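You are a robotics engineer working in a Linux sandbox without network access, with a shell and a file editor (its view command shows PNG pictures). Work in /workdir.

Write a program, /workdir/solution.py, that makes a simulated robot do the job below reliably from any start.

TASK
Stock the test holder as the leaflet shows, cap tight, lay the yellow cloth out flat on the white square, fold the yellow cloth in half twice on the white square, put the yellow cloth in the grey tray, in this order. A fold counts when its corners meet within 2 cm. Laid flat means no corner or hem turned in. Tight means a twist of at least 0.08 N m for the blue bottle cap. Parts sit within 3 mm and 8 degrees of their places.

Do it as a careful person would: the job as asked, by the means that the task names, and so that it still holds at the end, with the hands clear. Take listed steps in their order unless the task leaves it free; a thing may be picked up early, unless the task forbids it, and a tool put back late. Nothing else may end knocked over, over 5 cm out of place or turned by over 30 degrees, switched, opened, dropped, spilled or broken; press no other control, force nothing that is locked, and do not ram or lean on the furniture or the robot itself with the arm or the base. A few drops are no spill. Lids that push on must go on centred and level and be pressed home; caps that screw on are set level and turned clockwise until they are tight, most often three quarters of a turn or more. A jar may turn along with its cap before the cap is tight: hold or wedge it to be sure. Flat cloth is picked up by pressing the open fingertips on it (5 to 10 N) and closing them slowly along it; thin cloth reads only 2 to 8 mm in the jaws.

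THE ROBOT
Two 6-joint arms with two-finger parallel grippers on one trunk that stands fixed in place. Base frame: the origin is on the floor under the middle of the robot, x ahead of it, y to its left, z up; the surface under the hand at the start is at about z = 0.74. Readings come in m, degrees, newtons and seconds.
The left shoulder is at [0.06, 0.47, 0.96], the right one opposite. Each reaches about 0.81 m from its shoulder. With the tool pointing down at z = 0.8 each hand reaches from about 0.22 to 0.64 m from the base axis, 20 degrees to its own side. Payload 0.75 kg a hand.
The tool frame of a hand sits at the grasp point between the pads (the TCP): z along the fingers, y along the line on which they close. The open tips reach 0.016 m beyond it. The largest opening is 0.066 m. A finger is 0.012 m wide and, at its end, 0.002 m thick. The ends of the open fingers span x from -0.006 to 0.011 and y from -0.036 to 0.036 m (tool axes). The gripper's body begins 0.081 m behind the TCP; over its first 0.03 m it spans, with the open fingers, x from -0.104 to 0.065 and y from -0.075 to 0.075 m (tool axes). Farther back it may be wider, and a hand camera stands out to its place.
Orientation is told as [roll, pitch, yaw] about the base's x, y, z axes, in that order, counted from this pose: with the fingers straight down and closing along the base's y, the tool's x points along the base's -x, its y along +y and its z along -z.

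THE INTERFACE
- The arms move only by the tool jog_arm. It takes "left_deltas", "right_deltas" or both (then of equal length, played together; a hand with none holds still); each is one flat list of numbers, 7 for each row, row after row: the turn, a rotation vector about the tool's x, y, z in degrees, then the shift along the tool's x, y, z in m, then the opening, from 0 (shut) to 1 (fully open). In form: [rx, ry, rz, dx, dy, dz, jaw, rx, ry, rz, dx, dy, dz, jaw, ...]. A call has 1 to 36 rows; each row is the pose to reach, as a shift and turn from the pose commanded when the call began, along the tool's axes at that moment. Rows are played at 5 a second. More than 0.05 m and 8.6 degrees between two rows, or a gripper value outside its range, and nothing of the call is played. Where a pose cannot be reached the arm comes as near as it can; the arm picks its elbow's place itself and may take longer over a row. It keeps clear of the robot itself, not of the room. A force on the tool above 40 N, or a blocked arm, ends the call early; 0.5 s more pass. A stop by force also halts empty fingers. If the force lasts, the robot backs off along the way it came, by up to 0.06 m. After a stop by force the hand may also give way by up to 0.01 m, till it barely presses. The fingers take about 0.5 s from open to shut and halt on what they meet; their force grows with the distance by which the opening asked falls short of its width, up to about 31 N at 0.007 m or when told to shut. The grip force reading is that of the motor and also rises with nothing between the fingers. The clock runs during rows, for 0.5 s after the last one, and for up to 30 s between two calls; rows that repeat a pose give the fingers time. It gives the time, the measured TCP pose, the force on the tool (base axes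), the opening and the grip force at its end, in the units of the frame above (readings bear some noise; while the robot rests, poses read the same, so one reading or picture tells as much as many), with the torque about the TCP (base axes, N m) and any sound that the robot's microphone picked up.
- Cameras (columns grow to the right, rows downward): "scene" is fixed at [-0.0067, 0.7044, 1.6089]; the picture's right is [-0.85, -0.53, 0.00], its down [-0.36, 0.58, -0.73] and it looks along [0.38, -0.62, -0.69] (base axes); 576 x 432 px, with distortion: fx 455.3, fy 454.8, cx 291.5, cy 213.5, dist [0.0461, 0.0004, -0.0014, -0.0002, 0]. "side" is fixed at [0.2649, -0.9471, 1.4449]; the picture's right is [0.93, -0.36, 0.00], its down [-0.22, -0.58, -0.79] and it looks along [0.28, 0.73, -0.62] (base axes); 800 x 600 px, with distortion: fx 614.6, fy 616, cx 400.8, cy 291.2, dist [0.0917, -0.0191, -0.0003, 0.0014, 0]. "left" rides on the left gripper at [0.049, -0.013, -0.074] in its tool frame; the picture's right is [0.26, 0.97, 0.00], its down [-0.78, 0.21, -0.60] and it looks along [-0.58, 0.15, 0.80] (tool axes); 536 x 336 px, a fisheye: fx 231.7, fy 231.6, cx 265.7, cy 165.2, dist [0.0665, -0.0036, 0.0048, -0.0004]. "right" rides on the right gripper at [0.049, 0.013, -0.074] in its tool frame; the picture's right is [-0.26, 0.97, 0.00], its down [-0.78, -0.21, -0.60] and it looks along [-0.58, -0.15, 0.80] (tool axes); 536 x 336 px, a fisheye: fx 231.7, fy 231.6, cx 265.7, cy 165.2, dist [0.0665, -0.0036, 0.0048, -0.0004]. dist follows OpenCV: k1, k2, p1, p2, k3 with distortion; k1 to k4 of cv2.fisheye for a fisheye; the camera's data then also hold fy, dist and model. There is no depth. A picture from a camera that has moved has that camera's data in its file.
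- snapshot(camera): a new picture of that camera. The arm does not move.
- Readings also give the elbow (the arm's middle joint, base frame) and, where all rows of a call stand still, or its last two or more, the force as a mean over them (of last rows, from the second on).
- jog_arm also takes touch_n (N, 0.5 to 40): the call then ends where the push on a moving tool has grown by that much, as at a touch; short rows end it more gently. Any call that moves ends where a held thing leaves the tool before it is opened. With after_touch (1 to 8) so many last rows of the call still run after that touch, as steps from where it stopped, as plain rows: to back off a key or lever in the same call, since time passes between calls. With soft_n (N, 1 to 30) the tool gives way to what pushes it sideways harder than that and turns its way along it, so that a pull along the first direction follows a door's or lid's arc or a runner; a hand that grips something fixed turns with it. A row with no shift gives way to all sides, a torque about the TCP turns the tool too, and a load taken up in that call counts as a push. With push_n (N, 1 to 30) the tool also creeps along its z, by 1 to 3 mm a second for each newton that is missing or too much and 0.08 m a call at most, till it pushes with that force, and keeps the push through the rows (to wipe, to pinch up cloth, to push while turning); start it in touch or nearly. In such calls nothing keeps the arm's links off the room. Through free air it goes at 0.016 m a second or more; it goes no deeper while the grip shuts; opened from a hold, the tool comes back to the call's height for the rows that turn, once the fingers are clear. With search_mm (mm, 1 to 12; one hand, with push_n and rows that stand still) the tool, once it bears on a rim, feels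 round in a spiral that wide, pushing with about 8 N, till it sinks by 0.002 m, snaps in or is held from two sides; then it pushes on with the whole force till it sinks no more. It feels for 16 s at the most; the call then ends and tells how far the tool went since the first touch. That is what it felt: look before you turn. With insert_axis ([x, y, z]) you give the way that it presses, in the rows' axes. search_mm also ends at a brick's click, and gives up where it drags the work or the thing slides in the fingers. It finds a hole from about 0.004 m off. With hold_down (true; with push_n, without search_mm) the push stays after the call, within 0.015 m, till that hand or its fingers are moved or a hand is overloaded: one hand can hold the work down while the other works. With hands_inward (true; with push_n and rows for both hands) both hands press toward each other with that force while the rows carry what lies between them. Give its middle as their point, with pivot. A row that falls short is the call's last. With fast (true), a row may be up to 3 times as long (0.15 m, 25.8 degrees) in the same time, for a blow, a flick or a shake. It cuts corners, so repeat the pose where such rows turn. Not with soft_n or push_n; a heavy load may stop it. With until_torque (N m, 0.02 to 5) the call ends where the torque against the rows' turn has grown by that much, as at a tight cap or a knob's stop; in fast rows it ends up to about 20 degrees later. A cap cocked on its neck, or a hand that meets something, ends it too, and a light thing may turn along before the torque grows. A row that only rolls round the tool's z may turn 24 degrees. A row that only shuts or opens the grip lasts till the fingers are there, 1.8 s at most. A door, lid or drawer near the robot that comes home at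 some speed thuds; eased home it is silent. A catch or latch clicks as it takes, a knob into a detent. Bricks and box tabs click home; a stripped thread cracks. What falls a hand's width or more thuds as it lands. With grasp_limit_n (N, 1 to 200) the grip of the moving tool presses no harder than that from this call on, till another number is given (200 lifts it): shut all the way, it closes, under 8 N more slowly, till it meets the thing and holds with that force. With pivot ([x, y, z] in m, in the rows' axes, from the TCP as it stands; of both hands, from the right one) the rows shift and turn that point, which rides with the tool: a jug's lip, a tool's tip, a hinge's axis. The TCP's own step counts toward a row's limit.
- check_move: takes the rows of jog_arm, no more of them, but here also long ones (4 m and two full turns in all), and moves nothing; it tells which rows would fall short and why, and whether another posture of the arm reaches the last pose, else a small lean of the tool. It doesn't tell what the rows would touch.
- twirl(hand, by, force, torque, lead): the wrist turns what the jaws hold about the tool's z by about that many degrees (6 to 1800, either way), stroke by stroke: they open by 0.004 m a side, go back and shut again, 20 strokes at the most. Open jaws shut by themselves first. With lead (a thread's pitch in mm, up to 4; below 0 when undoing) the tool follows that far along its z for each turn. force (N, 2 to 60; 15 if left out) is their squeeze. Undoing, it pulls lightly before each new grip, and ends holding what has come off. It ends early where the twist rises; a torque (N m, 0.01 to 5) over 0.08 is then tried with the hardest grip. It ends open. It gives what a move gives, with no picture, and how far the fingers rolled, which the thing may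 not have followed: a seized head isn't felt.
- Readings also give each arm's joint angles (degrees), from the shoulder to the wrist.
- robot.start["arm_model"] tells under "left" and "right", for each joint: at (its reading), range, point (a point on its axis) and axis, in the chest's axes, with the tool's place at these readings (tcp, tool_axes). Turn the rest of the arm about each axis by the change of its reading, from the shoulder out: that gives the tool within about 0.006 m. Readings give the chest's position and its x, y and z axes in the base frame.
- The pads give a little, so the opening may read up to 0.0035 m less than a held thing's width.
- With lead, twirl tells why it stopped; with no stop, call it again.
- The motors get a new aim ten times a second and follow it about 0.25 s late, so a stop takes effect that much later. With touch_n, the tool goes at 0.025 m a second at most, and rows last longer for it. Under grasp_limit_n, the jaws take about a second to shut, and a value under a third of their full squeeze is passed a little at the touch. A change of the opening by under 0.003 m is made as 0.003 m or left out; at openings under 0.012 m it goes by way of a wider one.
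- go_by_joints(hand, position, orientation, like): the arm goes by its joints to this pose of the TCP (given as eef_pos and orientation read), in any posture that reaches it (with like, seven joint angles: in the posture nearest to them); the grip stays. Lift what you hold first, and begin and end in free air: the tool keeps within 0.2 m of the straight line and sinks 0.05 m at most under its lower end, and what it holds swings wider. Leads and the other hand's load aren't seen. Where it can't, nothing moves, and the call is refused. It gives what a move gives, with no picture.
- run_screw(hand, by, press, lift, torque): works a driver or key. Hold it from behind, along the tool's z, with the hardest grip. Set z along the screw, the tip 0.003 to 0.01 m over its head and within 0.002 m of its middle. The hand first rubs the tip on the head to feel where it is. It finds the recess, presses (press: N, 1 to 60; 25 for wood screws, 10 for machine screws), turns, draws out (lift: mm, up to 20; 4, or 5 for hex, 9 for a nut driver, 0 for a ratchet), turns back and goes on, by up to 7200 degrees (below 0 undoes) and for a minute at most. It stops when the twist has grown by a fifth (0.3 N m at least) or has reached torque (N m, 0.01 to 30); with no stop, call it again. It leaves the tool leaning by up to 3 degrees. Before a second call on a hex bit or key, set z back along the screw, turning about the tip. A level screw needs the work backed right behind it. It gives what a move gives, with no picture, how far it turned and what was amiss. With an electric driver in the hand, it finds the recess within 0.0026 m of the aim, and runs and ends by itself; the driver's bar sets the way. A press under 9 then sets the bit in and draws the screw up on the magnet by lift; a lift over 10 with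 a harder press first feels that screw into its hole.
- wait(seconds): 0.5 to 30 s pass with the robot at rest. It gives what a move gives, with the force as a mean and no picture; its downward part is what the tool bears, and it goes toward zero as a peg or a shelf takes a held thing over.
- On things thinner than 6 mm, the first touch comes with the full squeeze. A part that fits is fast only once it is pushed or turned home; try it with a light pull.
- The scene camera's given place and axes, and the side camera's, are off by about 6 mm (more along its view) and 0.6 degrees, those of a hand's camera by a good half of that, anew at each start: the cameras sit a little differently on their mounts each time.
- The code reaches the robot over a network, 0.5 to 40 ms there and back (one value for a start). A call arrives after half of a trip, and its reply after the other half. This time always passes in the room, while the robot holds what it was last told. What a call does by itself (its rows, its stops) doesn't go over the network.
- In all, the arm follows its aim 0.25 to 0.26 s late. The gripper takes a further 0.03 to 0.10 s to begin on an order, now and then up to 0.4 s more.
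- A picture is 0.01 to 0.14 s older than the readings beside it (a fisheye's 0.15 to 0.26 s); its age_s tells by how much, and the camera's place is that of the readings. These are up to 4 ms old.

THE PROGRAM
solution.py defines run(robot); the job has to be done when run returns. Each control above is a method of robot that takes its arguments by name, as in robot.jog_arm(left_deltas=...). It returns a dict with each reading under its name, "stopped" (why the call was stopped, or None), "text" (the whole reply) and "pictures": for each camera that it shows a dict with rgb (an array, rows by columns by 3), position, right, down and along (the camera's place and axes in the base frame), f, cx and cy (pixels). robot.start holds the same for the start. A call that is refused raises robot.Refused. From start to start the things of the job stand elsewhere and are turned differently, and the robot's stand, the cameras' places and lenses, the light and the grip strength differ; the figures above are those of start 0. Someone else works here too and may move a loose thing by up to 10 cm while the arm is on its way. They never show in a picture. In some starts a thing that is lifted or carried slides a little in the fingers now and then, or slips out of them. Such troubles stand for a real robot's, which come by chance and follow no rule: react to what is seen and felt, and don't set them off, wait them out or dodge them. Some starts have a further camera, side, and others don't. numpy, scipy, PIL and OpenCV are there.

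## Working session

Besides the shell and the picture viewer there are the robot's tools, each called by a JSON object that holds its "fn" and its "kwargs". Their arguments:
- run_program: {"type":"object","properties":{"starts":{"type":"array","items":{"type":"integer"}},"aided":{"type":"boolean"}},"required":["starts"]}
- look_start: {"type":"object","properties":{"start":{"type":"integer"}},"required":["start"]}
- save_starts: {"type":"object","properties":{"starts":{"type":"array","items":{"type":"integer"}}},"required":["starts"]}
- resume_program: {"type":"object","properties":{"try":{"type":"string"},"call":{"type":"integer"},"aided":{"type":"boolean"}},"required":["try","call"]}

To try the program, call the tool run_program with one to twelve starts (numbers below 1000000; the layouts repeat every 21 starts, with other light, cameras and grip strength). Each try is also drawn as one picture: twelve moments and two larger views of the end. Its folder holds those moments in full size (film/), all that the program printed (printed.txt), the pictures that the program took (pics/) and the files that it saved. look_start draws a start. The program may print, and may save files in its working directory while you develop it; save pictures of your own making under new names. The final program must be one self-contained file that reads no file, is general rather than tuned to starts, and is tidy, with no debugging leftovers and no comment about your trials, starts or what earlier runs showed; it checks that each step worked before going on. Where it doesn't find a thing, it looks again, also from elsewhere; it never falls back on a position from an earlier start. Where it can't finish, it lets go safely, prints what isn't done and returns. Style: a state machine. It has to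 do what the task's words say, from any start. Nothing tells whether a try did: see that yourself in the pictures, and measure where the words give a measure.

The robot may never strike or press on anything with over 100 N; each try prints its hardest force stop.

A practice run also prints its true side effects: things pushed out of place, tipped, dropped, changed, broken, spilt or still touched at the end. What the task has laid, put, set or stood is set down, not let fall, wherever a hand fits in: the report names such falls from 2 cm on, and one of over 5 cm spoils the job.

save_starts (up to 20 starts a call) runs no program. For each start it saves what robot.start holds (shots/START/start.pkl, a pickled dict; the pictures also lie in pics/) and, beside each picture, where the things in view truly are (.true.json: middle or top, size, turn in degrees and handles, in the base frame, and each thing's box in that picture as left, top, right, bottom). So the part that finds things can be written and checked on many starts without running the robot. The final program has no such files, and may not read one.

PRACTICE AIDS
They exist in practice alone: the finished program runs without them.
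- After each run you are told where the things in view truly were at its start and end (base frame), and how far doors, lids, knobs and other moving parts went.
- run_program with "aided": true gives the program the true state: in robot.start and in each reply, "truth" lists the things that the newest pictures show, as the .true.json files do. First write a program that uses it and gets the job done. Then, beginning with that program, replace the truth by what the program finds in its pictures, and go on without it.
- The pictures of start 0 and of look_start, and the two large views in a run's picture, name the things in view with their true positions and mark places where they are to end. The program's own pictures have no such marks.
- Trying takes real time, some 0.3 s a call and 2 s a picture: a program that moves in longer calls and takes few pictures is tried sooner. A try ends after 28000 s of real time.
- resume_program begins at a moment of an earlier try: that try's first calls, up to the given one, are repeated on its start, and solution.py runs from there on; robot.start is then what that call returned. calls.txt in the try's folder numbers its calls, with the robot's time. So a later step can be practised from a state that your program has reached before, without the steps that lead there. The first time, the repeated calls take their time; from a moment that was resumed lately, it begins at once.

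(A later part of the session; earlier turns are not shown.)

```bash
cd /workdir; sed -n 280,445p src/i_cloth.py
```

```text
        self.lead(at(0.9, 0.015, 0.06), step=0.02)

    def stretch(self):
        """Draw the hands apart until the cloth between them is taut. Gives their distance."""
        left, right = arms = self.place.arms
        poses, span = [arm.pose for arm in arms], self.tip(left) - self.tip(right)
        for more in np.arange(0.016, 0.33 - norm(span), 0.016):
            self.lead({arm: [(p + unit(span) * more * share, R)] for arm, (p, R), share in zip(arms, poses, (0.5, -0.5))})
            short = norm(span) + more - norm(self.tip(left) - self.tip(right))
            if short > 0.011 or min(left.opening, right.opening) < self.THINNEST:
                break
        note("stretch", round(norm(span), 3), round(norm(self.tip(left) - self.tip(right)), 3), left.opening, right.opening)
        return norm(self.tip(left) - self.tip(right))

    def look(self, centre, z=0.003):
        """The cloth's outline, seen from both sides if it can be."""
        place, views, stands = self.place, [], {}
        for arm in place.arms:
            side = np.sign(arm.chain.shoulder[1])
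            way = np.array([centre[0] - 0.08, centre[1] + 0.19 * side, 0.0]) - at_height(arm.chain.shoulder, 0.0)
            if norm(way) < 0.66:
                stands[arm] = at_height(arm.chain.shoulder + unit(way) * np.clip(norm(way), 0.28, 0.52), place.bench + 0.28)
            else:
                place.park(arm)
        for lean in (8, 32):
            self.approach({arm: (p, tool_axes(heading_of(centre - p[:2]) - 12 * np.sign(arm.chain.shoulder[1]), lean))
                           for arm, p in stands.items()}, Arm.MAX_OPENING)
            views += [place.look(arm) for arm in stands]
        note(views=views)
        return Outline(views, place.bench + z)

    def find(self, spots, z):
        """The cloth's whole outline, looked for at one place after another."""
        for spot in spots:
            with contextlib.suppress(Moved):
                outline = self.look(spot, z)
                return outline if outline.whole else self.look(outline.centre, z)
        raise Moved("the cloth is not to be seen")


class Course:
    """A way to take the cloth with one hand or two, carry it, and lay it down so that it trails behind them.

    A station is the point between the hands, its height, the share of the turn that they have made, and maybe a tilt.
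    """

    def __init__(self, hands, pinches, turn):
        self.hands, self.pinches, self.turn = hands, pinches, turn
        self.here = np.mean([pinch.spot for pinch in pinches], 0)
        self.width = 2 * norm(pinches[0].spot - self.here)
        self.cost = sum(pinch.cost for pinch in pinches) + abs(turn) / 100

    def ways(self, stations, width):
        """Each hand's poses at some stations, and the cost of the worst of them."""
        hands, ways, worst = self.hands, {pinch.arm: [] for pinch in self.pinches}, 0.0
        for (xy, height, share, *tilt), pinch in itertools.product(stations, self.pinches):
            aside = about("z", self.turn * share) @ at_height(unit(pinch.spot - self.here), 0.0) * width / 2
            cost, pose = hands.pose(pinch.arm, hands.point(xy, height) + aside, pinch.heading + self.turn * share,
                                    height < 0.035 or bool(tilt), *tilt)
            if pose is None:
                return None, np.inf
            ways[pinch.arm].append(pose)
            worst = max(worst, cost)
        return ways, worst

    def works(self, ways, starts):
        """Whether the hands can go through their poses, clear of things and of each other."""
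        if not ways or min(self.hands.place.clearance(way, self.hands.OPENING, cloth=False).min() for way in ways.values()) < 0.002:
            return False
        counts = np.max([arm.rows_needed(way, 0.05, starts[arm]) for arm, way in ways.items()], axis=0)
        paths = [arm.path_through(way, counts, starts[arm]) for arm, way in ways.items()]
        if any(path is None for path in paths):
            return False
        return len(ways) == 1 or min(Arm.gap_to(*ways, *pair) for pair in zip(*paths)) > 0.015

    def rate(self, stations, width=None):
        """Add the cost of going through some stations; it is endless where that cannot be done."""
        ways, cost = self.ways([(self.here, 0.001, 0.0)] + stations, width or self.width) if self.cost < np.inf else (None, 0)
        self.cost += cost if self.works(ways, {pinch.arm: pinch.pose for pinch in self.pinches}) else np.inf

    def follow(self, stations, width, step):
        self.hands.lead(self.ways(stations, width)[0], step=step)
        note(*["slipped"] * int(min(pinch.arm.opening for pinch in self.pinches) < self.hands.THINNEST))

    def poses_at(self, station, width):
        return {arm: way[0] for arm, way in self.ways([station], width)[0].items()}

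    @staticmethod
    def best(courses, what, most=4):
        """The cheapest of the first few courses that can be run."""
        usable = list(itertools.islice((course for course in courses if course.cost < np.inf), most))
        if not usable:
            raise NoWay(f"the hands find no way to {what}")
        return min(usable, key=lambda course: course.cost)


class Draw(Course):
    """Draws the cloth by its edge along a heading to a point. The strip beyond the fingers hangs down, so they
    stay above it, land with a step back, and open as they glide on: then it is not turned under."""

    GLIDE, BACK_STEP = 0.065, 0.012

    def landing(self, edge, heading):
        self.way = flat(heading)
        self.end = edge - self.way * (self.hands.OPENING / 2 - 0.003)
        self.touch = self.end - self.way * self.GLIDE
        return [(self.touch + self.way * self.BACK_STEP, 0.032, 1.0), (self.touch, 0.003, 1.0)]

    def glide_end(self):
        return [(self.end, 0.0, 1.0)]

    def let_go(self, width):
        self.hands.open_out(self.poses_at((self.touch, 0.0, 1.0), width), self.poses_at(*self.glide_end(), width))


class Tow(Draw):
    """Draws the cloth over the bench by one tip, which also pulls it out to its length."""

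    def __init__(self, hands, pinch, end):
        heading = heading_of(end - pinch.spot)
        super().__init__(hands, [pinch], np.clip(wrap(heading + 180 - heading_of(pinch.inward)), -45, 45))
        self.middle = end - flat(heading) * 0.14
        landing = self.landing(end, heading)
        run = self.touch - self.here
        self.stations = [(self.here, 0.04, 0.0), (self.here + 0.45 * run, np.clip(norm(run) / 2, 0.04, 0.1), 0.5)] + landing
        self.rate(self.stations + self.glide_end())

    @classmethod
    def plan(cls, hands, outline, goal, tried):
        way, options = unit(goal - outline.centre), []
        for arm, tip in itertools.product(hands.place.arms, outline.tips):
            end = goal + way * 0.15
            end = end - flat(arm.heading_to(end)) * max(arm.distance_to(end) - 0.66, 0)
            gain = min((tip.point - outline.centre) @ way, 0.1) + 0.5 * (end - goal) @ way
            cost = 0.3 * tip.oddness - gain / 0.02 + 2 * sum(norm(tip.point - xy) < 0.04 for xy in tried)
            if arm.distance_to(tip.point) < 0.74 and (end - tip.point) @ way > 0.06:
                options += [(cost + pinch.cost, pinch, end) for pinch in hands.pinches(arm, outline, tip.point, heading_of(tip.inward) + 90)[:4]]
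        return cls.best((cls(hands, pinch, end) for _, pinch, end in sorted(options, key=lambda option: option[0])), "get at the cloth", 1)

    def run(self):
        self.hands.take(self.pinches, retry=True)
        self.follow(self.stations, 0.0, 0.03)
        self.let_go(0.0)


class Lay(Draw):
    """Lifts the cloth by two tips, stretches it between the hands, and lays it down toward the robot or away from it."""

    HEIGHT = 0.27

    def __init__(self, hands, outline, pinches, home):
        span = pinches[0].spot - pinches[1].spot
        super().__init__(hands, pinches, wrap(90 - heading_of(span)))
        heading = 180 if (outline.centre - self.here) @ flat(-self.turn) > 0 else 0
        self.middle = np.array([hands.place.square.origin[0] - 0.055, home[1]]) if heading else home
        aloft = home - [0.02, 0.0]
        self.rise = [(self.here, 0.05, 0.0), (0.7 * self.here + 0.3 * aloft, 0.16, 0.3), (aloft, self.HEIGHT - 0.02, 1.0)]
        landing = self.landing(self.middle + flat(heading) * CLOTH_SIDE / 2, heading)
        for run in (0.26, 0.24, 0.23, 0.22, 0.21):
            start = self.touch - self.way * run
            start[0] = np.clip(start[0], 0.26, 0.61)
            self.fall = [(start, self.HEIGHT, 1.0), (start + self.way * 0.015, 0.205, 1.0)] + landing
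            if self.ways(self.fall, max(self.width, 0.2))[0]:
                break
        self.rate(self.rise + self.fall + self.glide_end(), max(self.width, 0.2))
```

```bash
cd /workdir; for s in 38 41 42 34 59 62 23 39 22 89; do echo "== $s"; grep -E "VAR|^ +(down|26|13|shut|over|landed|opened|released|hover|spread|stroke0|stroke1|rise|carried|left) " runs/046_start$s/out.txt | grep -v "^ *hang" | awk '/VAR/{p=1} p' | cut -c1-190 | sed 's/, /,/g' | grep -vE "^ +(26|hover|spread|down) " | head -24; done
```

```text
== 38
   VAR 0a length 257
     13 262 tip [-226,-3,-1] 13.1 top 25 corners [-222,54,2] [3,59,1] [3,59,2] [-240,49,16] max 244
     shut 265 tip [-225,-3,-1] 3.8 top 21 corners [-223,54,1] [3,59,1] [-1,60,2] [-244,46,1] max 247
     over 268 tip [-129,-1,68] 2.7 top 90 corners [-137,47,79] [3,59,1] [-1,60,1] [-147,43,71] max 166
     landed 271 tip [-43,0,10] 2.7 top 31 corners [-42,46,28] [3,59,1] [2,59,2] [-59,45,20] max 66
     opened 274 tip [-36,0,8] 29.6 top 34 corners [-34,53,23] [3,59,1] [2,59,2] [-13,59,20] max 43
     released 279 tip [13,-1,71] 29.6 top 22 corners [-31,56,21] [3,59,1] [2,59,2] [-10,61,17] max 40
     stroke0 289 tip [-31,-2,72] 65.9 top 18 corners [20,67,14] [3,59,0] [4,59,1] [23,65,9] max 23
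     stroke1 299 tip [-33,30,67] 65.9 top 19 corners [38,67,11] [3,59,1] [5,59,2] [33,65,6] max 37
== 41
   VAR 1a length 259
     13 304 tip [-226,-1,1] 13.4 top 44 corners [-226,26,44] [-234,21,29] [6,44,2] [-2,46,2] max 243
     shut 307 tip [-227,-1,2] 10.2 top 42 corners [-231,28,42] [-236,23,29] [6,44,2] [-2,46,2] max 244
     over 310 tip [-132,0,67] 2.4 top 104 corners [-141,17,104] [-141,12,94] [6,44,2] [-2,46,2] max 181
     landed 313 tip [-43,2,10] 2.4 top 51 corners [-47,16,51] [-52,11,37] [6,44,2] [-1,46,1] max 77
     opened 316 tip [-35,-2,7] 30.4 top 26 corners [0,40,23] [-14,28,18] [6,44,2] [-1,46,2] max 30
     released 321 tip [13,0,73] 30.4 top 20 corners [5,45,2] [-6,36,14] [6,44,1] [-1,46,1] max 19
     stroke0 331 tip [-31,0,68] 65.9 top 20 corners [18,47,1] [18,48,11] [6,44,1] [0,46,1] max 21
     stroke1 341 tip [-33,32,68] 65.9 top 28 corners [19,48,1] [45,33,1] [6,44,1] [0,46,1] max 47
== 42
   VAR 0b length 257
     13 392 tip [-222,-3,3] 13.1 top 38 corners [-216,47,37] [-237,40,1] [5,52,2] [-1,53,1] max 242
     shut 395 tip [-221,-3,3] 3.8 top 40 corners [-220,44,40] [-237,40,0] [5,52,2] [-1,53,1] max 242
     over 398 tip [-129,-1,71] 2.7 top 104 corners [-145,41,104] [-148,36,63] [5,52,2] [-1,53,2] max 182
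     landed 401 tip [-39,-2,23] 2.7 top 70 corners [-44,24,70] [-58,34,29] [5,52,2] [0,53,2] max 88
     opened 404 tip [-63,1,24] 59.9 top 25 corners [2,54,6] [-30,53,25] [5,52,2] [0,53,2] max 42
     released 408 tip [-47,-2,75] 59.9 top 25 corners [2,54,6] [-30,53,25] [5,52,2] [0,53,2] max 42
     stroke0 418 tip [-31,0,78] 65.7 top 27 corners [22,53,1] [9,48,27] [5,52,1] [8,53,1] max 29
     stroke1 428 tip [-29,32,79] 65.9 top 23 corners [34,51,1] [27,48,23] [5,52,1] [12,52,1] max 31
== 34
   VAR 1a length 257
     13 427 tip [-222,-1,2] 12.4 top 18 corners [-10,46,12] [-251,39,12] [-253,39,2] [1,47,1] max 254
     shut 430 tip [-221,-1,2] 5.7 top 19 corners [-10,45,12] [-249,38,12] [-249,37,1] [1,47,1] max 250
     over 433 tip [-128,-1,70] 4.0 top 89 corners [-9,45,12] [-160,28,75] [-159,30,69] [1,47,1] max 179
     landed 436 tip [-43,1,11] 4.2 top 29 corners [-9,44,12] [-70,32,19] [-70,37,11] [1,47,1] max 75
     opened 439 tip [-35,0,10] 30.0 top 24 corners [-11,43,15] [-11,48,22] [-17,49,24] [1,47,1] max 29
     released 444 tip [12,1,74] 30.0 top 16 corners [-8,43,12] [-6,48,14] [-11,50,14] [1,47,1] max 18
     stroke0 454 tip [-31,1,72] 65.9 top 19 corners [4,44,1] [24,51,5] [23,51,9] [1,47,1] max 24
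     stroke1 464 tip [-31,32,74] 65.7 top 19 corners [5,44,1] [26,52,4] [28,51,10] [1,47,1] max 29
== 59
   VAR 1b length 261
     13 306 tip [-228,-3,-1] 11.4 top 29 corners [-243,43,10] [3,56,1] [1,56,2] [-234,48,14] max 247
     shut 309 tip [-225,-3,-1] 5.1 top 27 corners [-222,45,10] [3,56,1] [1,56,2] [-230,44,11] max 234
     over 312 tip [-130,-2,67] 3.0 top 103 corners [-128,38,65] [3,56,1] [2,56,2] [-134,41,89] max 164
     landed 315 tip [-41,1,16] 2.9 top 53 corners [-41,41,17] [3,56,1] [4,54,2] [-40,45,39] max 58
     opened 318 tip [-62,1,20] 59.7 top 28 corners [-33,49,7] [3,56,1] [4,55,2] [-20,58,19] max 38
     released 322 tip [-47,0,70] 59.7 top 24 corners [-14,46,23] [3,57,1] [4,55,4] [-4,48,24] max 30
     stroke0 332 tip [-31,-1,71] 66.0 top 19 corners [42,55,19] [3,57,1] [5,55,1] [42,56,14] max 43
     stroke1 342 tip [-31,32,71] 66.0 top 18 corners [50,53,18] [3,57,1] [6,55,1] [46,57,14] max 50
== 62
   VAR 0a length 259
     13 477 tip [-229,-1,1] 12.0 top 27 corners [-229,41,13] [1,45,1] [-4,50,4] [-247,40,10] max 248
     shut 480 tip [-226,1,1] 3.0 top 31 corners [-238,36,13] [1,45,1] [-4,50,4] [-244,39,14] max 245
     over 483 tip [-131,-1,69] 2.1 top 94 corners [-140,34,80] [1,45,1] [-5,51,4] [-152,31,82] max 174
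     landed 486 tip [-43,0,9] 2.1 top 37 corners [-50,35,24] [1,45,1] [1,48,4] [-61,34,25] max 67
     opened 489 tip [-35,-1,9] 30.0 top 35 corners [-48,38,30] [1,45,1] [1,48,4] [-52,45,31] max 61
     released 494 tip [13,0,73] 30.0 top 21 corners [32,44,11] [1,45,1] [1,48,1] [36,52,13] max 38
     stroke0 504 tip [-32,-1,71] 65.9 top 20 corners [47,49,10] [1,45,1] [2,48,2] [42,54,10] max 47
     stroke1 514 tip [-31,31,72] 65.5 top 20 corners [49,49,11] [1,45,1] [2,48,2] [43,54,11] max 49
== 23
   VAR 1b length 259
     13 502 tip [-226,-2,1] 10.6 top 27 corners [-245,22,12] [2,41,1] [-2,38,11] [-239,26,26] max 248
     shut 505 tip [-222,-1,1] 3.6 top 28 corners [-229,28,8] [1,41,2] [-6,40,12] [-240,25,15] max 242
     over 508 tip [-129,-1,69] 2.8 top 93 corners [-134,25,72] [1,41,2] [-8,43,12] [-149,18,82] max 172
     landed 511 tip [-41,-3,16] 2.8 top 45 corners [-48,19,26] [1,41,1] [1,38,12] [-57,16,35] max 72
     opened 514 tip [-63,0,21] 60.2 top 40 corners [-22,25,27] [1,41,1] [0,37,12] [-24,35,37] max 44
     released 518 tip [-47,-1,71] 60.2 top 23 corners [-8,25,20] [1,41,1] [2,36,10] [6,34,22] max 26
     stroke0 528 tip [-32,0,71] 66.0 top 23 corners [31,32,4] [1,41,1] [13,37,3] [32,36,4] max 32
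     stroke1 538 tip [-32,31,70] 66.0 top 23 corners [31,34,12] [1,41,1] [13,37,2] [32,37,5] max 33
     rise 569 tip [12,-1,49] 2.8 top 73 corners [73,-73,9] [83,-38,1] [78,-52,1] [75,-74,3] max 37
     carried 571 tip [-267,-27,51] 2.8 top 90 corners [-297,56,13] [-320,38,1] [-302,48,2] [-292,60,8] max 36
     left 576 tip [43,4,71] 39.8 top 47 corners [-30,65,27] [-57,52,5] [-40,65,10] [-33,66,28] max 37
== 39
   VAR 1a length 260
     13 517 tip [-227,-2,0] 13.0 top 37 corners [-251,36,12] [-3,46,1] [-2,46,2] [-254,37,13] max 252
     shut 520 tip [-227,-2,0] 13.3 top 34 corners [-252,37,10] [-3,46,1] [-2,46,2] [-254,38,11] max 252
     over 523 tip [-130,-2,69] 12.9 top 89 corners [-252,44,4] [-3,46,1] [-2,46,1] [-147,46,64] max 250
     landed 526 tip [-43,-1,7] 13.0 top 37 corners [-172,72,1] [-3,46,1] [-1,45,1] [-66,39,29] max 173
     opened 529 tip [-34,-1,6] 30.0 top 35 corners [-172,72,1] [-3,46,1] [-1,45,1] [-17,46,14] max 173
     released 534 tip [15,-1,72] 30.0 top 30 corners [-148,59,1] [-2,46,1] [5,41,1] [17,45,6] max 166
     stroke0 544 tip [-31,-1,72] 65.7 top 21 corners [-89,55,7] [-2,46,1] [9,42,1] [37,46,2] max 126
     stroke1 554 tip [-33,33,70] 66.0 top 27 corners [-50,61,2] [-2,46,1] [11,42,1] [50,44,1] max 101
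== 22
== 89
```

```bash
cd /workdir; sed -n 95,300p src/b_arm.py
```

```text
    """One arm. Poses are true poses: the calibrated joint offsets, sag and friction are allowed for."""

    STEP, STEP_DEGREES = 0.04, 7.5
    MAX_OPENING = 0.066
    GIVE = np.radians([0.55, 0.3, 0.25, 1.2, 1.2, 5.7])

    def __init__(self, robot, hand):
        start = robot.start
        self.robot, self.hand = robot, hand
        self.chain = Chain(start["arm_model"][hand], np.array(start["chest position"]), np.array(start["chest axes"]))
        self.offsets = np.zeros(6)
        self.jaw = 1.0
        self.read(start, astray=True)

    def read(self, reply, astray=False):
        """Take in a reply; `astray` tells that the call has left the commanded pose unknown."""
        self.reply = reply
        self.opening, self.squeeze = reply[self.hand + "_opening"], reply[self.hand + "_gripper_force"]
        self.force = np.array(reply.get(self.hand + "_mean force", reply[self.hand + "_wrist_force"]))
        q = np.radians(np.array(reply[self.hand + "_joint angles"])[Chain.USED])
        p, R = self.chain.pose(q)
        weights = np.array([1, 1, 1, 0.15, 0.15, 0.15])
        J = self.chain.jacobian(q) * weights[:, None]
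        miss = np.r_[reply[self.hand + "_eef_pos"] - p, turn_of(from_angles(reply[self.hand + "_orientation"]) @ R.T)] * weights
        self.q = q + np.linalg.solve(J.T @ J + 0.15 ** 2 * np.eye(6), J.T @ miss)
        if astray or reply.get("stopped"):
            self.command, self.astray = self.q - self.lag(self.q, 0), True

    def check_stop(self):
        """A call may end because something left the fingers; any other stop is a fault."""
        if self.reply["stopped"] and "left the tool" not in self.reply["stopped"]:
            raise Failed(f"an arm was {self.reply['stopped']}")

    @property
    def pose(self):
        return self.chain.pose(self.q + self.offsets)

    def joints_for(self, p, R, margin=3.0):
        """Motor angles for a true pose, or None where it is out of reach."""
        q = self.chain.posture(np.asarray(p, float), R)
        if q is None:
            return None
        q = q - self.offsets
        low, high = np.maximum(self.chain.limits[:, 0], np.radians([-180, -180, 11, -123, 7, -180])), self.chain.limits[:, 1]
        return q if min((q - low).min(), (high - q).min(), np.radians(123) - q[3]) > np.radians(margin) else None

    def strain(self, q):
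        """A cost for postures near the ends of the arm's range."""
        elbow, twist, bend, roll = np.abs(np.degrees(q[2:]))
        return ramp(elbow, 45, 14) + ramp(bend, 30, 10) + 0.4 * ramp(twist, 20, 120) + 0.3 * ramp(roll, 0, 180) ** 2

    def bulk(self, q):
        """Balls that cover the arm from the elbow on: their middles and radii."""
        p, R, _, joints = self.chain.frames(q + self.offsets)
        links = np.vstack([np.linspace(joints[2], joints[4], 9), np.linspace(joints[4], p - R[:, 2] * 0.13, 4)])
        return np.vstack([p + HAND_BALLS[:, :3] @ R.T, links]), np.r_[HAND_BALLS[:, 3], np.full(len(links), 0.05)]

    def gap_to(self, other, q, other_q):
        """The room between two arms at some motor angles."""
        (mine, my_radii), (theirs, their_radii) = self.bulk(q), other.bulk(other_q)
        return (norm(mine[:, None] - theirs) - my_radii[:, None] - their_radii).min()

    def heading_to(self, point):
        return heading_of(np.asarray(point)[:2] - self.chain.shoulder[:2])

    def distance_to(self, point):
        return norm(np.asarray(point)[..., :2] - self.chain.shoulder[:2])

    def lag(self, q, direction):
        """How far the joints rest from their command after moving in a direction (-1 to 1 for each)."""
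        shoulder, elbow = self.chain.weight_torque(q)
        sag = np.array([0.0, 0.171 * shoulder, 0.163 * elbow, 0.0, 0.03, 0.0])
        friction = np.array([0.26, 0.101 * abs(shoulder), 0.40, 0.10, 0.08, 0.32])
        return np.radians(sag - friction * direction)

    def commands_for(self, path):
        """Joint commands that lead along a path of motor angles."""
        commands, before, middle = [], self.q, self.lag(self.q, 0)
        direction = np.clip((self.q - self.command - middle) / (self.lag(self.q, 1) - middle), -1, 1)
        for q in path:
            direction = np.clip(direction + (q - before) / np.radians(0.06), -1, 1)
            commands.append(q - self.lag(q, direction))
            before = q
        return commands

    def command_to_push(self, q, force):
        """The joint command with which the tool, held up at some motor angles, pushes with a force."""
        torque = np.asarray(force) @ self.chain.jacobian(q)[:3]
        return q - self.lag(q, np.clip(torque / 0.3, -1, 1)) + self.GIVE * torque

    def swing(self, q):
        """Go by the joints, through free air; the commanded pose is known afterwards."""
        command = q - self.lag(q, np.clip((q - self.q) / np.radians(0.06), -1, 1))
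        p, R = self.chain.pose(command)
        try:
            reply = self.robot.go_by_joints(hand=self.hand, position=p.tolist(), orientation=to_angles(R).tolist(),
                                            like=np.insert(np.degrees(command), 2, 0.0).tolist())
        except self.robot.Refused as refusal:
            raise Failed(f"the {self.hand} arm finds no way ({refusal})")
        self.command, self.astray = command, False
        self.read(reply)

    def rows_for(self, commands, jaws):
        p0, R0 = self.chain.pose(self.command)
        rows = []
        for command, jaw in zip(commands, jaws):
            p, R = self.chain.pose(command)
            rows += [*np.degrees(turn_of(R0.T @ R)), *(R0.T @ (p - p0)), jaw]
        return [round(float(v), 6) for v in rows]

    def rows_needed(self, poses, step, start=None):
        """How many rows each straight line through some poses takes."""
        poses = [start or self.pose] + list(poses)
        return [int(np.ceil(max(norm(p1 - p0) / step, np.degrees(norm(turn_of(R1 @ R0.T))) / self.STEP_DEGREES, 1e-6)))
                for (p0, R0), (p1, R1) in zip(poses, poses[1:])]

    def path_through(self, poses, counts=None, start=None):
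        """Motor angles along straight lines through true poses, or None where one is out of reach."""
        counts = self.rows_needed(poses, self.STEP, start) if counts is None else counts
        path = [self.joints_for(*between(first, second, (k + 1) / count), margin=-2.0)
                for first, second, count in zip([start or self.pose] + list(poses), poses, counts) for k in range(count)]
        if any(q is None for q in path) or np.abs(np.diff([path[0]] + path, axis=0)).max() > 0.6:
            return None
        return path

    def move(self, poses, **options):
        return move({self: poses}, **options)

    def shift(self, vector, **options):
        p, R = self.pose
        return self.move([(p + vector, R)], **options)

    def bear(self, q, force):
        """Push with a force on what holds the tool up at some motor angles; without force, come to rest there."""
        return play({self: [self.command_to_push(q, force)]})

    def roll(self, degrees):
        """Turn the last joint alone, clockwise as seen from the wrist. Gives the twist that it then reads."""
        count = int(np.ceil(abs(degrees) / 20))
        commands = [self.command + np.eye(6)[5] * np.radians(degrees) * (k + 1) / count for k in range(count)]
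        reply = self.robot.jog_arm(**{self.hand + "_deltas": self.rows_for(commands, [self.jaw] * count)})
        self.command = commands[-1]
        self.read(reply)
        return -np.array(reply[self.hand + "_torque"]) @ self.pose[1][:, 2]

    def aim(self, own, goal, within=0.0004):
        """Bring a point that rides with the tool over a goal, by the wrist alone, whose joints stick least."""
        for _ in range(3):
            p, R = self.pose
            miss = (goal - p - R @ own)[:2]
            if norm(miss) < within:
                break
            J = self.chain.jacobian(self.q + self.offsets, p + R @ own)[:2, 3:5]
            change = np.zeros(6)
            change[3:5] = np.linalg.solve(J.T @ J + 0.015 ** 2 * np.eye(2), J.T @ miss)
            slack = self.commands_for([self.q + change])[0] - self.command
            play({self: [self.command + np.where(change * slack > change ** 2, slack, change) * (change != 0)]})

    def grip(self, opening, rows=1, **options):
        """Set the fingers to an opening in metres, evenly over some rows."""
        jaws = np.linspace(self.jaw, np.clip(opening / self.MAX_OPENING, 0, 1), rows + 1)[1:]
        deltas = [v for jaw in jaws for v in [0.0] * 6 + [float(jaw)]]
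        self.jaw = float(jaws[-1])
        self.read(self.robot.jog_arm(**{self.hand + "_deltas": deltas}, **options), astray="push_n" in options)

    def press(self, force, rows=3, **options):
        """Creep straight down until the tool pushes with a force."""
        self.grip(self.jaw * self.MAX_OPENING, rows, push_n=force, **options)

    def pause(self, seconds=0.5):
        self.read(self.robot.wait(seconds=seconds))


def play(commands, opening=None, **options):
    """Run joint commands of one arm, or of both side by side; tells whether nothing stopped them."""
    arms = list(commands)
    given = np.array([[arm.command] + list(commands[arm]) for arm in arms]).swapaxes(0, 1)
    rows = []
    for before, after in zip(given, given[1:]):
        count = max(arm.rows_needed([arm.chain.pose(b)], 0.045, arm.chain.pose(a))[0] for arm, a, b in zip(arms, before, after))
        rows += [before + (after - before) * (k + 1) / count for k in range(count)]
    jaws = [np.linspace(arm.jaw, arm.jaw if opening is None else min(opening / arm.MAX_OPENING, 1), len(rows) + 1)[1:] for arm in arms]
    for k in range(0, len(rows), 36):
        part = np.array(rows[k:k + 36])
        reply = arms[0].robot.jog_arm(**{arm.hand + "_deltas": arm.rows_for(part[:, n], jaws[n][k:k + 36])
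                                         for n, arm in enumerate(arms)}, **options)
        for n, arm in enumerate(arms):
            arm.command, arm.jaw = part[-1, n], float(jaws[n][k:k + 36][-1])
            arm.read(reply, astray="push_n" in options)
        if reply["stopped"]:
            return False
    return True


def move(ways, step=Arm.STEP, rest=0, force=np.zeros(3), **options):
    """Lead one hand, or both side by side, along straight lines through true poses, maybe pushing with a force."""
    counts = np.max([arm.rows_needed(poses, step) for arm, poses in ways.items()], axis=0)
    commands = {}
    for arm, poses in ways.items():
        path = arm.path_through(poses, counts)
        if path is None:
            raise Failed(f"the {arm.hand} hand has no straight way to {np.round(poses[-1][0], 3)}")
        commands[arm] = [command + arm.GIVE * (force @ arm.chain.jacobian(command)[:3])
                         for command in arm.commands_for(path + path[-1:] * rest)]
    return play(commands, **options)
```

```bash
cd /workdir; cat tools/cz.py; python3 tools/cz.py 4 0.11 2 046_start38:279 046_start38:289 046_start42:408 046_start42:418 046_start59:322 046_start59:332 046_start23:518 046_start23:528
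```

```text
"""cz.py cols half n run:call ... : the last n wrist views up to that call, zoomed on the cloth, true corners marked"""
import sys; sys.path.insert(0,'/workdir/tools')
from dev import *
ims=[];L=[]; cache={}; half=float(sys.argv[2]); n=int(sys.argv[3]); W=int(min(440,1760/int(sys.argv[1]))); H=W*3//4
for a in sys.argv[4:]:
    run,call=a.split(':'); call=int(call)
    if run not in cache: cache[run]=pickle.load(open(f'/workdir/runs/{run}/log.pkl','rb'))[1]
    sn=[(k,kw,r) for k,(nm,kw,r,tag) in enumerate(cache[run][:call]) if nm=='snapshot'][-n:]
    for k,kw,r in sn:
        p=r['pictures'][kw['camera']]; im=cv2.imdecode(p['rgb'],1)[...,::-1]
        t=[t for t in r.get('truth') or [] if t['name']=='yellow cloth']
        if not t: ims.append(np.zeros((H,W,3),np.uint8)); L.append('none'); continue
        c=np.array(t[0]['centre'])
        X=(c-p['position'])@np.stack([p['right'],p['down'],p['along']],1); u,v=Lens(p).pixels(X); h=half/norm(X)*p['f']; z=W/2/h
        im=cv2.warpAffine(im,np.array([[z,0,W/2-z*u],[0,z,H/2-z*v]]),(W,H),flags=cv2.INTER_CUBIC)
        im=np.clip((im.astype(float)-60)*1.5,0,255).astype(np.uint8)
        ims.append(np.ascontiguousarray(im)); L.append(f"{run[9:]} {k+1} {kw['camera'][0]} top{round((t[0]['top_z']-.74)*1e3)}")
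mont(ims,int(sys.argv[1]),'/workdir/view/b.png',labels=L)
```

View /workdir/view/b.png

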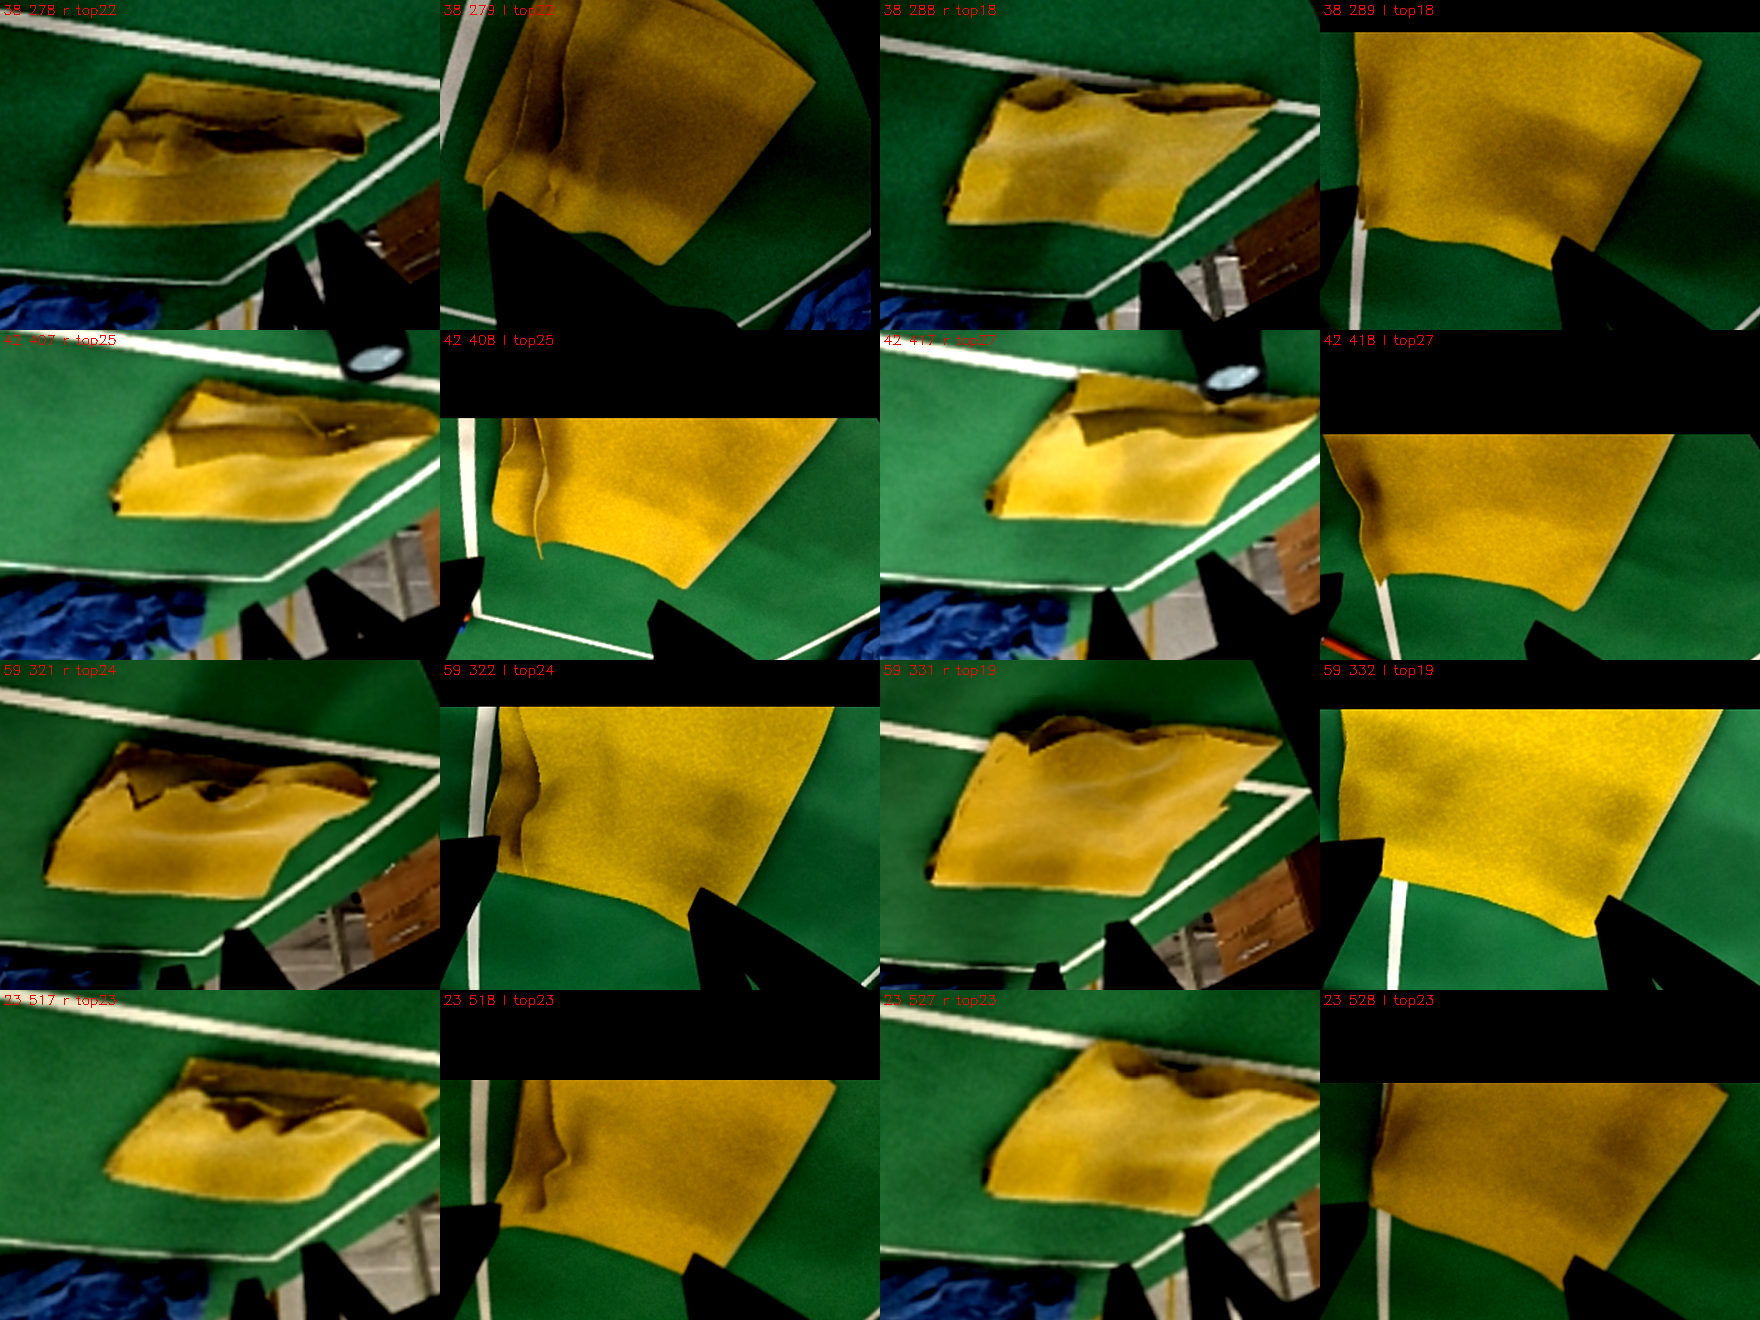

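```bash
cd /workdir; for s in 38 41 42 34 59 62 23 39; do echo "== $s"; awk '/CLOTH/{last=$0; getline t; lastt=t; if(p){print last; print lastt; p=0}} /VAR/{print last; print lastt} /stroke1/{print; p=1}' runs/046_start$s/out.txt | sed 's/, /,/g' | cut -c1-170; done
```

```text
== 38
252 366.3 CLOTH 1 0.54  [376,90] 0 [131,132,131] [261,258,257] gaps [4,3,6,6] sq 136 tray 674 
    true open 0.53 top 6 d3 [3,3,252,255,255,258] dxy [3,3,252,255,255,258] z [1,1,2,2]
     stroke1 299 tip [-33,30,67] 65.9 top 19 corners [38,67,11] [3,59,1] [5,59,2] [33,65,6] max 37
311 429.0 CLOTH None 0.3  [382,-4] 1 [136,137,125] [143,141,141] gaps [7,15,6,5] sq 172 tray 522 
    true open 0.29 top 19 d3 [2,7,29,31,35,37] dxy [2,5,29,31,34,36] z [11,1,2,6]
== 41
293 403.5 CLOTH 1 0.53  [389,85] 0 [125,131,129] [261,259,259] gaps [4,6,3,6] sq 139 tray 628 
    true open 0.5 top 12 d3 [1,5,253,254,258,259] dxy [1,5,253,254,258,259] z [2,1,2,2]
     stroke1 341 tip [-33,32,68] 65.9 top 28 corners [19,48,1] [45,33,1] [6,44,1] [0,46,1] max 47
354 472.4 CLOTH None 0.27  [391,-5] -4 [135,134,117] [126,136,135] gaps [18,16,5,7] sq 175 tray 478 
    true open 0.27 top 28 d3 [6,14,19,30,41,47] dxy [6,14,19,30,41,47] z [1,1,1,1]
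== 42
382 551.6 CLOTH 1 0.52  [432,39] 0 [131,127,123] [261,257,260] gaps [6,4,4,4] sq 135 tray 654 
    true open 0.5 top 14 d3 [3,8,253,254,256,257] dxy [1,3,253,254,256,257] z [9,1,3,3]
     stroke1 428 tip [-29,32,79] 65.9 top 23 corners [34,51,1] [27,48,23] [5,52,1] [12,52,1] max 31
440 616.4 CLOTH None 0.29  [432,-54] -2 [135,131,129] [137,137,145] gaps [8,12,6,12] sq 171 tray 507 
    true open 0.28 top 23 d3 [7,22,23,27,29,31] dxy [7,8,16,22,22,29] z [1,23,1,1]
== 34
417 629.4 CLOTH 1 0.53  [388,83] -2 [132,129,130] [259,255,262] gaps [6,5,5,3] sq 139 tray 667 
    true open 0.52 top 12 d3 [4,15,248,250,258,259] dxy [1,10,248,249,258,259] z [12,5,1,1]
     stroke1 464 tip [-31,32,74] 65.7 top 19 corners [5,44,1] [26,52,4] [28,51,10] [1,47,1] max 29
476 692.5 CLOTH None 0.29  [385,-4] -3 [135,135,132] [142,139,139] gaps [9,5,7,8] sq 169 tray 521 
    true open 0.29 top 19 d3 [5,6,22,25,25,29] dxy [2,5,22,24,25,27] z [1,4,10,1]
== 59
296 434.3 CLOTH 1 0.54  [378,89] 0 [131,129,131] [263,261,267] gaps [3,7,8,6] sq 138 tray 676 
    true open 0.53 top 6 d3 [2,3,255,257,257,259] dxy [2,3,255,257,257,259] z [1,1,2,1]
     stroke1 342 tip [-31,32,71] 66.0 top 18 corners [50,53,18] [3,57,1] [6,55,1] [46,57,14] max 50
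354 492.5 CLOTH None 0.32  [382,-19] 0 [137,139,131] [159,149,151] gaps [6,13,16,4] sq 196 tray 510 
    true open 0.31 top 18 d3 [4,7,42,45,47,50] dxy [4,6,40,43,44,47] z [18,1,1,14]
== 62
467 663.1 CLOTH 1 0.55  [389,89] 0 [133,131,133] [261,259,259] gaps [3,4,7,3] sq 135 tray 634 
    true open 0.53 top 11 d3 [3,6,253,254,256,257] dxy [3,4,253,254,256,257] z [1,1,5,2]
     stroke1 514 tip [-31,31,72] 65.5 top 20 corners [49,49,11] [1,45,1] [2,48,2] [43,54,11] max 49
526 722.5 CLOTH None 0.31  [392,-11] 0 [137,139,129] [143,149,145] gaps [16,6,7,6] sq 181 tray 475 
    true open 0.29 top 20 d3 [3,8,42,44,48,49] dxy [3,8,41,43,47,48] z [11,1,2,11]
== 23
492 717.3 CLOTH 1 0.53  [443,93] 0 [134,131,128] [261,257,255] gaps [4,3,8,4] sq 135 tray 670 
    true open 0.52 top 12 d3 [5,11,249,250,254,255] dxy [3,5,249,250,254,255] z [4,1,12,4]
     stroke1 538 tip [-32,31,70] 66.0 top 23 corners [31,34,12] [1,41,1] [13,37,2] [32,37,5] max 33
550 776.9 CLOTH 2 0.27  [446,6] -5 [133,134,132] [130,129,133] gaps [9,7,6,10] sq 163 tray 527 
    true open 0.27 top 23 d3 [8,13,19,21,32,33] dxy [3,13,18,19,31,31] z [12,1,2,5]
== 39
507 752.6 CLOTH 1 0.54  [387,86] 0 [131,131,133] [262,262,259] gaps [3,7,4,6] sq 135 tray 627 
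    true open 0.52 top 10 d3 [3,3,250,252,253,255] dxy [3,3,250,252,253,255] z [3,1,1,5]
     stroke1 554 tip [-33,33,70] 66.0 top 27 corners [-50,61,2] [-2,46,1] [11,42,1] [50,44,1] max 101
566 813.8 CLOTH None 0.28  [402,-13] 16 [151,166,88] [73,138,102] gaps [21,43,50,15] sq 208 tray 473 
    true open 0.28 top 27 d3 [14,39,50,52,64,101] dxy [14,39,50,52,64,101] z [2,1,1,1]
```

```bash
cd /workdir; for s in 38 41 42 34 59 62 23 39; do echo "== $s"; grep -E "^ +(hover|spread) " runs/046_start$s/out.txt | sed 's/, /,/g' | cut -c1-170 | head -2; done; grep -h "slid" runs/046_*/out.txt | head -30 | tr '\n' ' ' | sed 's/  */ /g'
```

```text
== 38
     hover 282 tip [-64,-2,13] 4.0 top 22 corners [-31,56,21] [3,59,1] [2,59,2] [-10,61,17] max 40
     spread 286 tip [-36,3,2] 65.4 top 22 corners [19,69,14] [3,59,0] [4,59,1] [24,65,8] max 23
== 41
     hover 324 tip [-66,-1,13] 3.4 top 20 corners [5,45,2] [-6,36,14] [6,44,1] [-1,46,1] max 19
     spread 328 tip [-36,5,3] 65.4 top 21 corners [18,48,1] [17,49,14] [6,44,1] [0,47,1] max 21
== 42
     hover 411 tip [-62,-2,17] 4.1 top 25 corners [2,54,6] [-30,53,25] [5,52,2] [0,53,2] max 42
     spread 415 tip [-33,4,7] 65.5 top 28 corners [21,54,1] [10,49,28] [5,52,1] [8,53,1] max 30
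== 34
     hover 447 tip [-63,1,16] 4.2 top 16 corners [-8,43,12] [-6,48,14] [-11,50,14] [1,47,1] max 18
     spread 451 tip [-33,5,3] 65.7 top 23 corners [4,43,2] [24,51,6] [23,51,14] [1,47,1] max 26
== 59
     hover 325 tip [-65,0,13] 3.2 top 24 corners [-14,46,23] [3,57,1] [4,55,4] [-4,48,24] max 30
     spread 329 tip [-35,4,2] 65.5 top 19 corners [39,55,19] [3,57,1] [5,55,1] [42,56,15] max 41
== 62
     hover 497 tip [-65,-1,13] 3.4 top 21 corners [32,44,11] [1,45,1] [1,48,1] [36,52,13] max 38
     spread 501 tip [-34,3,3] 65.7 top 32 corners [53,49,7] [1,45,1] [2,48,2] [44,55,6] max 52
== 23
     hover 521 tip [-63,-1,14] 3.2 top 23 corners [-8,25,20] [1,41,1] [2,36,10] [6,34,22] max 26
     spread 525 tip [-34,4,5] 65.2 top 24 corners [31,33,5] [1,41,1] [13,37,4] [32,37,5] max 32
== 39
     hover 537 tip [-65,0,11] 4.0 top 27 corners [-142,57,7] [-2,46,1] [5,41,1] [17,45,7] max 159
     spread 541 tip [-35,6,3] 65.3 top 22 corners [-90,54,3] [-2,45,1] [9,42,1] [36,46,5] max 126
 slid [-15.156 19.314 4.117] slid [ -4.231 -15.74 2.627] slid [20.188 8.643 3.361] slid [ -4.472 -14.465 2.802] slid [-2.883 -9.807 3.023] slid [ 1.435 -2.033 2.197] slid [ 1.343 -2.227 2.939] slid [3.606 3.011 4.063] slid [ 1.91 -3.632 2.11 ] slid [ -3.068 -12.43 2.719] slid [ -7.638 -15.539 2.133] slid [-1.372 -0.653 1.211] slid [-11.536 15.648 2.897] slid [ -7.093 -12.985 1.989] slid [-6.679 8.558 0.281] slid [-5.122 8.089 0.505] slid [0.122 1.614 0.151] slid [ -6.062 -11.892 2.583] slid [-1.154 0.105 0.417] slid [ -7.445 -16.293 3.025] slid [ -7.518 -13.067 2.629] slid [-6.322 -5.949 -0.948] slid [ 0.771 -0.356 1.696] slid [-5.58 -5.474 -0.754] slid [ 0.566 -1.033 1.994] slid [ -4.883 -12.897 1.499] slid [ 0.807 -0.961 1.808] slid [ -8.267 -14.386 1.474] slid [ -9.615 -14.965 2.296] slid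 [ -8.938 -14.56 2.232] 
```

```bash
cd /workdir; python3 tools/cz.py 4 0.13 1 046_start23:569 046_start23:571 046_start23:576 046_start23:584; sed -n '/Stow/,$p' runs/046_start23/out.txt | head -14 | cut -c1-200; grep -h -A9 "Stow " runs/04[345]*/out.txt | grep -E "Stow|shut|CLOTH|true" | cut -c1-170 | sed 's/, /,/g' | head -50
```

```text
   Stow 1.5 [('r', [418, 7], -95)] turn 101 way 
     rise 569 tip [12, -1, 49] 2.8 top 73 corners [73, -73, 9] [83, -38, 1] [78, -52, 1] [75, -74, 3] max 37
     carried 571 tip [-267, -27, 51] 2.8 top 90 corners [-297, 56, 13] [-320, 38, 1] [-302, 48, 2] [-292, 60, 8] max 36
     left 576 tip [43, 4, 71] 39.8 top 47 corners [-30, 65, 27] [-57, 52, 5] [-40, 65, 10] [-33, 66, 28] max 37
584 827.2 CLOTH None 0.22  [447, -424] -29 [125, 125, 118] [116, 112, 124] gaps [27, 17, 20, 10] sq 606 tray 116 
    true open 0.2 top 47 d3 [3, 19, 20, 22, 36, 37] dxy [3, 7, 10, 21, 28, 30] z [27, 5, 10, 28]
STOPPED
KeyboardInterrupt
END 584 827.2
   Stow 1.4 [('r',[362,119],89)] turn 93 way 
      shut [-5.554 -0.14   3.534] 0.0073 7.0
537 875.8 CLOTH 2 0.26  [378,-333] -10 [137,133,128] [127,128,132] gaps [10,8,10,9] sq 603 tray 96 
    true open 0.26 top 23 d3 [4,8,11,11,11,15] dxy [2,6,7,8,9,15] z [16,14,20,23]
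   Stow 1.5 [('r',[366,69],-90)] turn 94 way 
      shut [-6.804  1.482  2.113] 0.0076 27.1
610 930.9 CLOTH None 0.34  [359,-338] 17 [129,128,92] [158,177,186] gaps [6,43,36,23] sq 596 tray 143 
    true open 0.35 top 34 d3 [20,20,82,83,103,103] dxy [17,20,82,82,102,102] z [5,16,1,1]
635 972.6 CLOTH None 0.25  [401,-8] 38 [104,108,79] [145,164,157] gaps [3,33,34,29] sq 248 tray 469 
    true open 0.27 top 43 d3 [9,14,48,54,55,61] dxy [9,11,45,48,52,56] z [18,26,1,1]
   Stow 1.4 [('r',[363,25],-90)] turn 94 way 
      shut [-1.676  1.063  4.373] 0.0061 23.4
514 782.1 CLOTH None 0.27  [363,-410] -6 [136,132,130] [135,122,142] gaps [11,12,19,2] sq 583 tray 90 
    true open 0.26 top 33 d3 [2,4,6,30,31,32] dxy [1,3,4,26,26,27] z [9,23,5,6]
541 830.0 CLOTH None 0.45  [392,-70] -18 [108,131,131] [227,233,218] gaps [18,5,39,27] sq 293 tray 488 
    true open 0.45 top 31 d3 [17,33,235,236,242,243] dxy [15,17,234,235,242,242] z [1,31,1,3]
```

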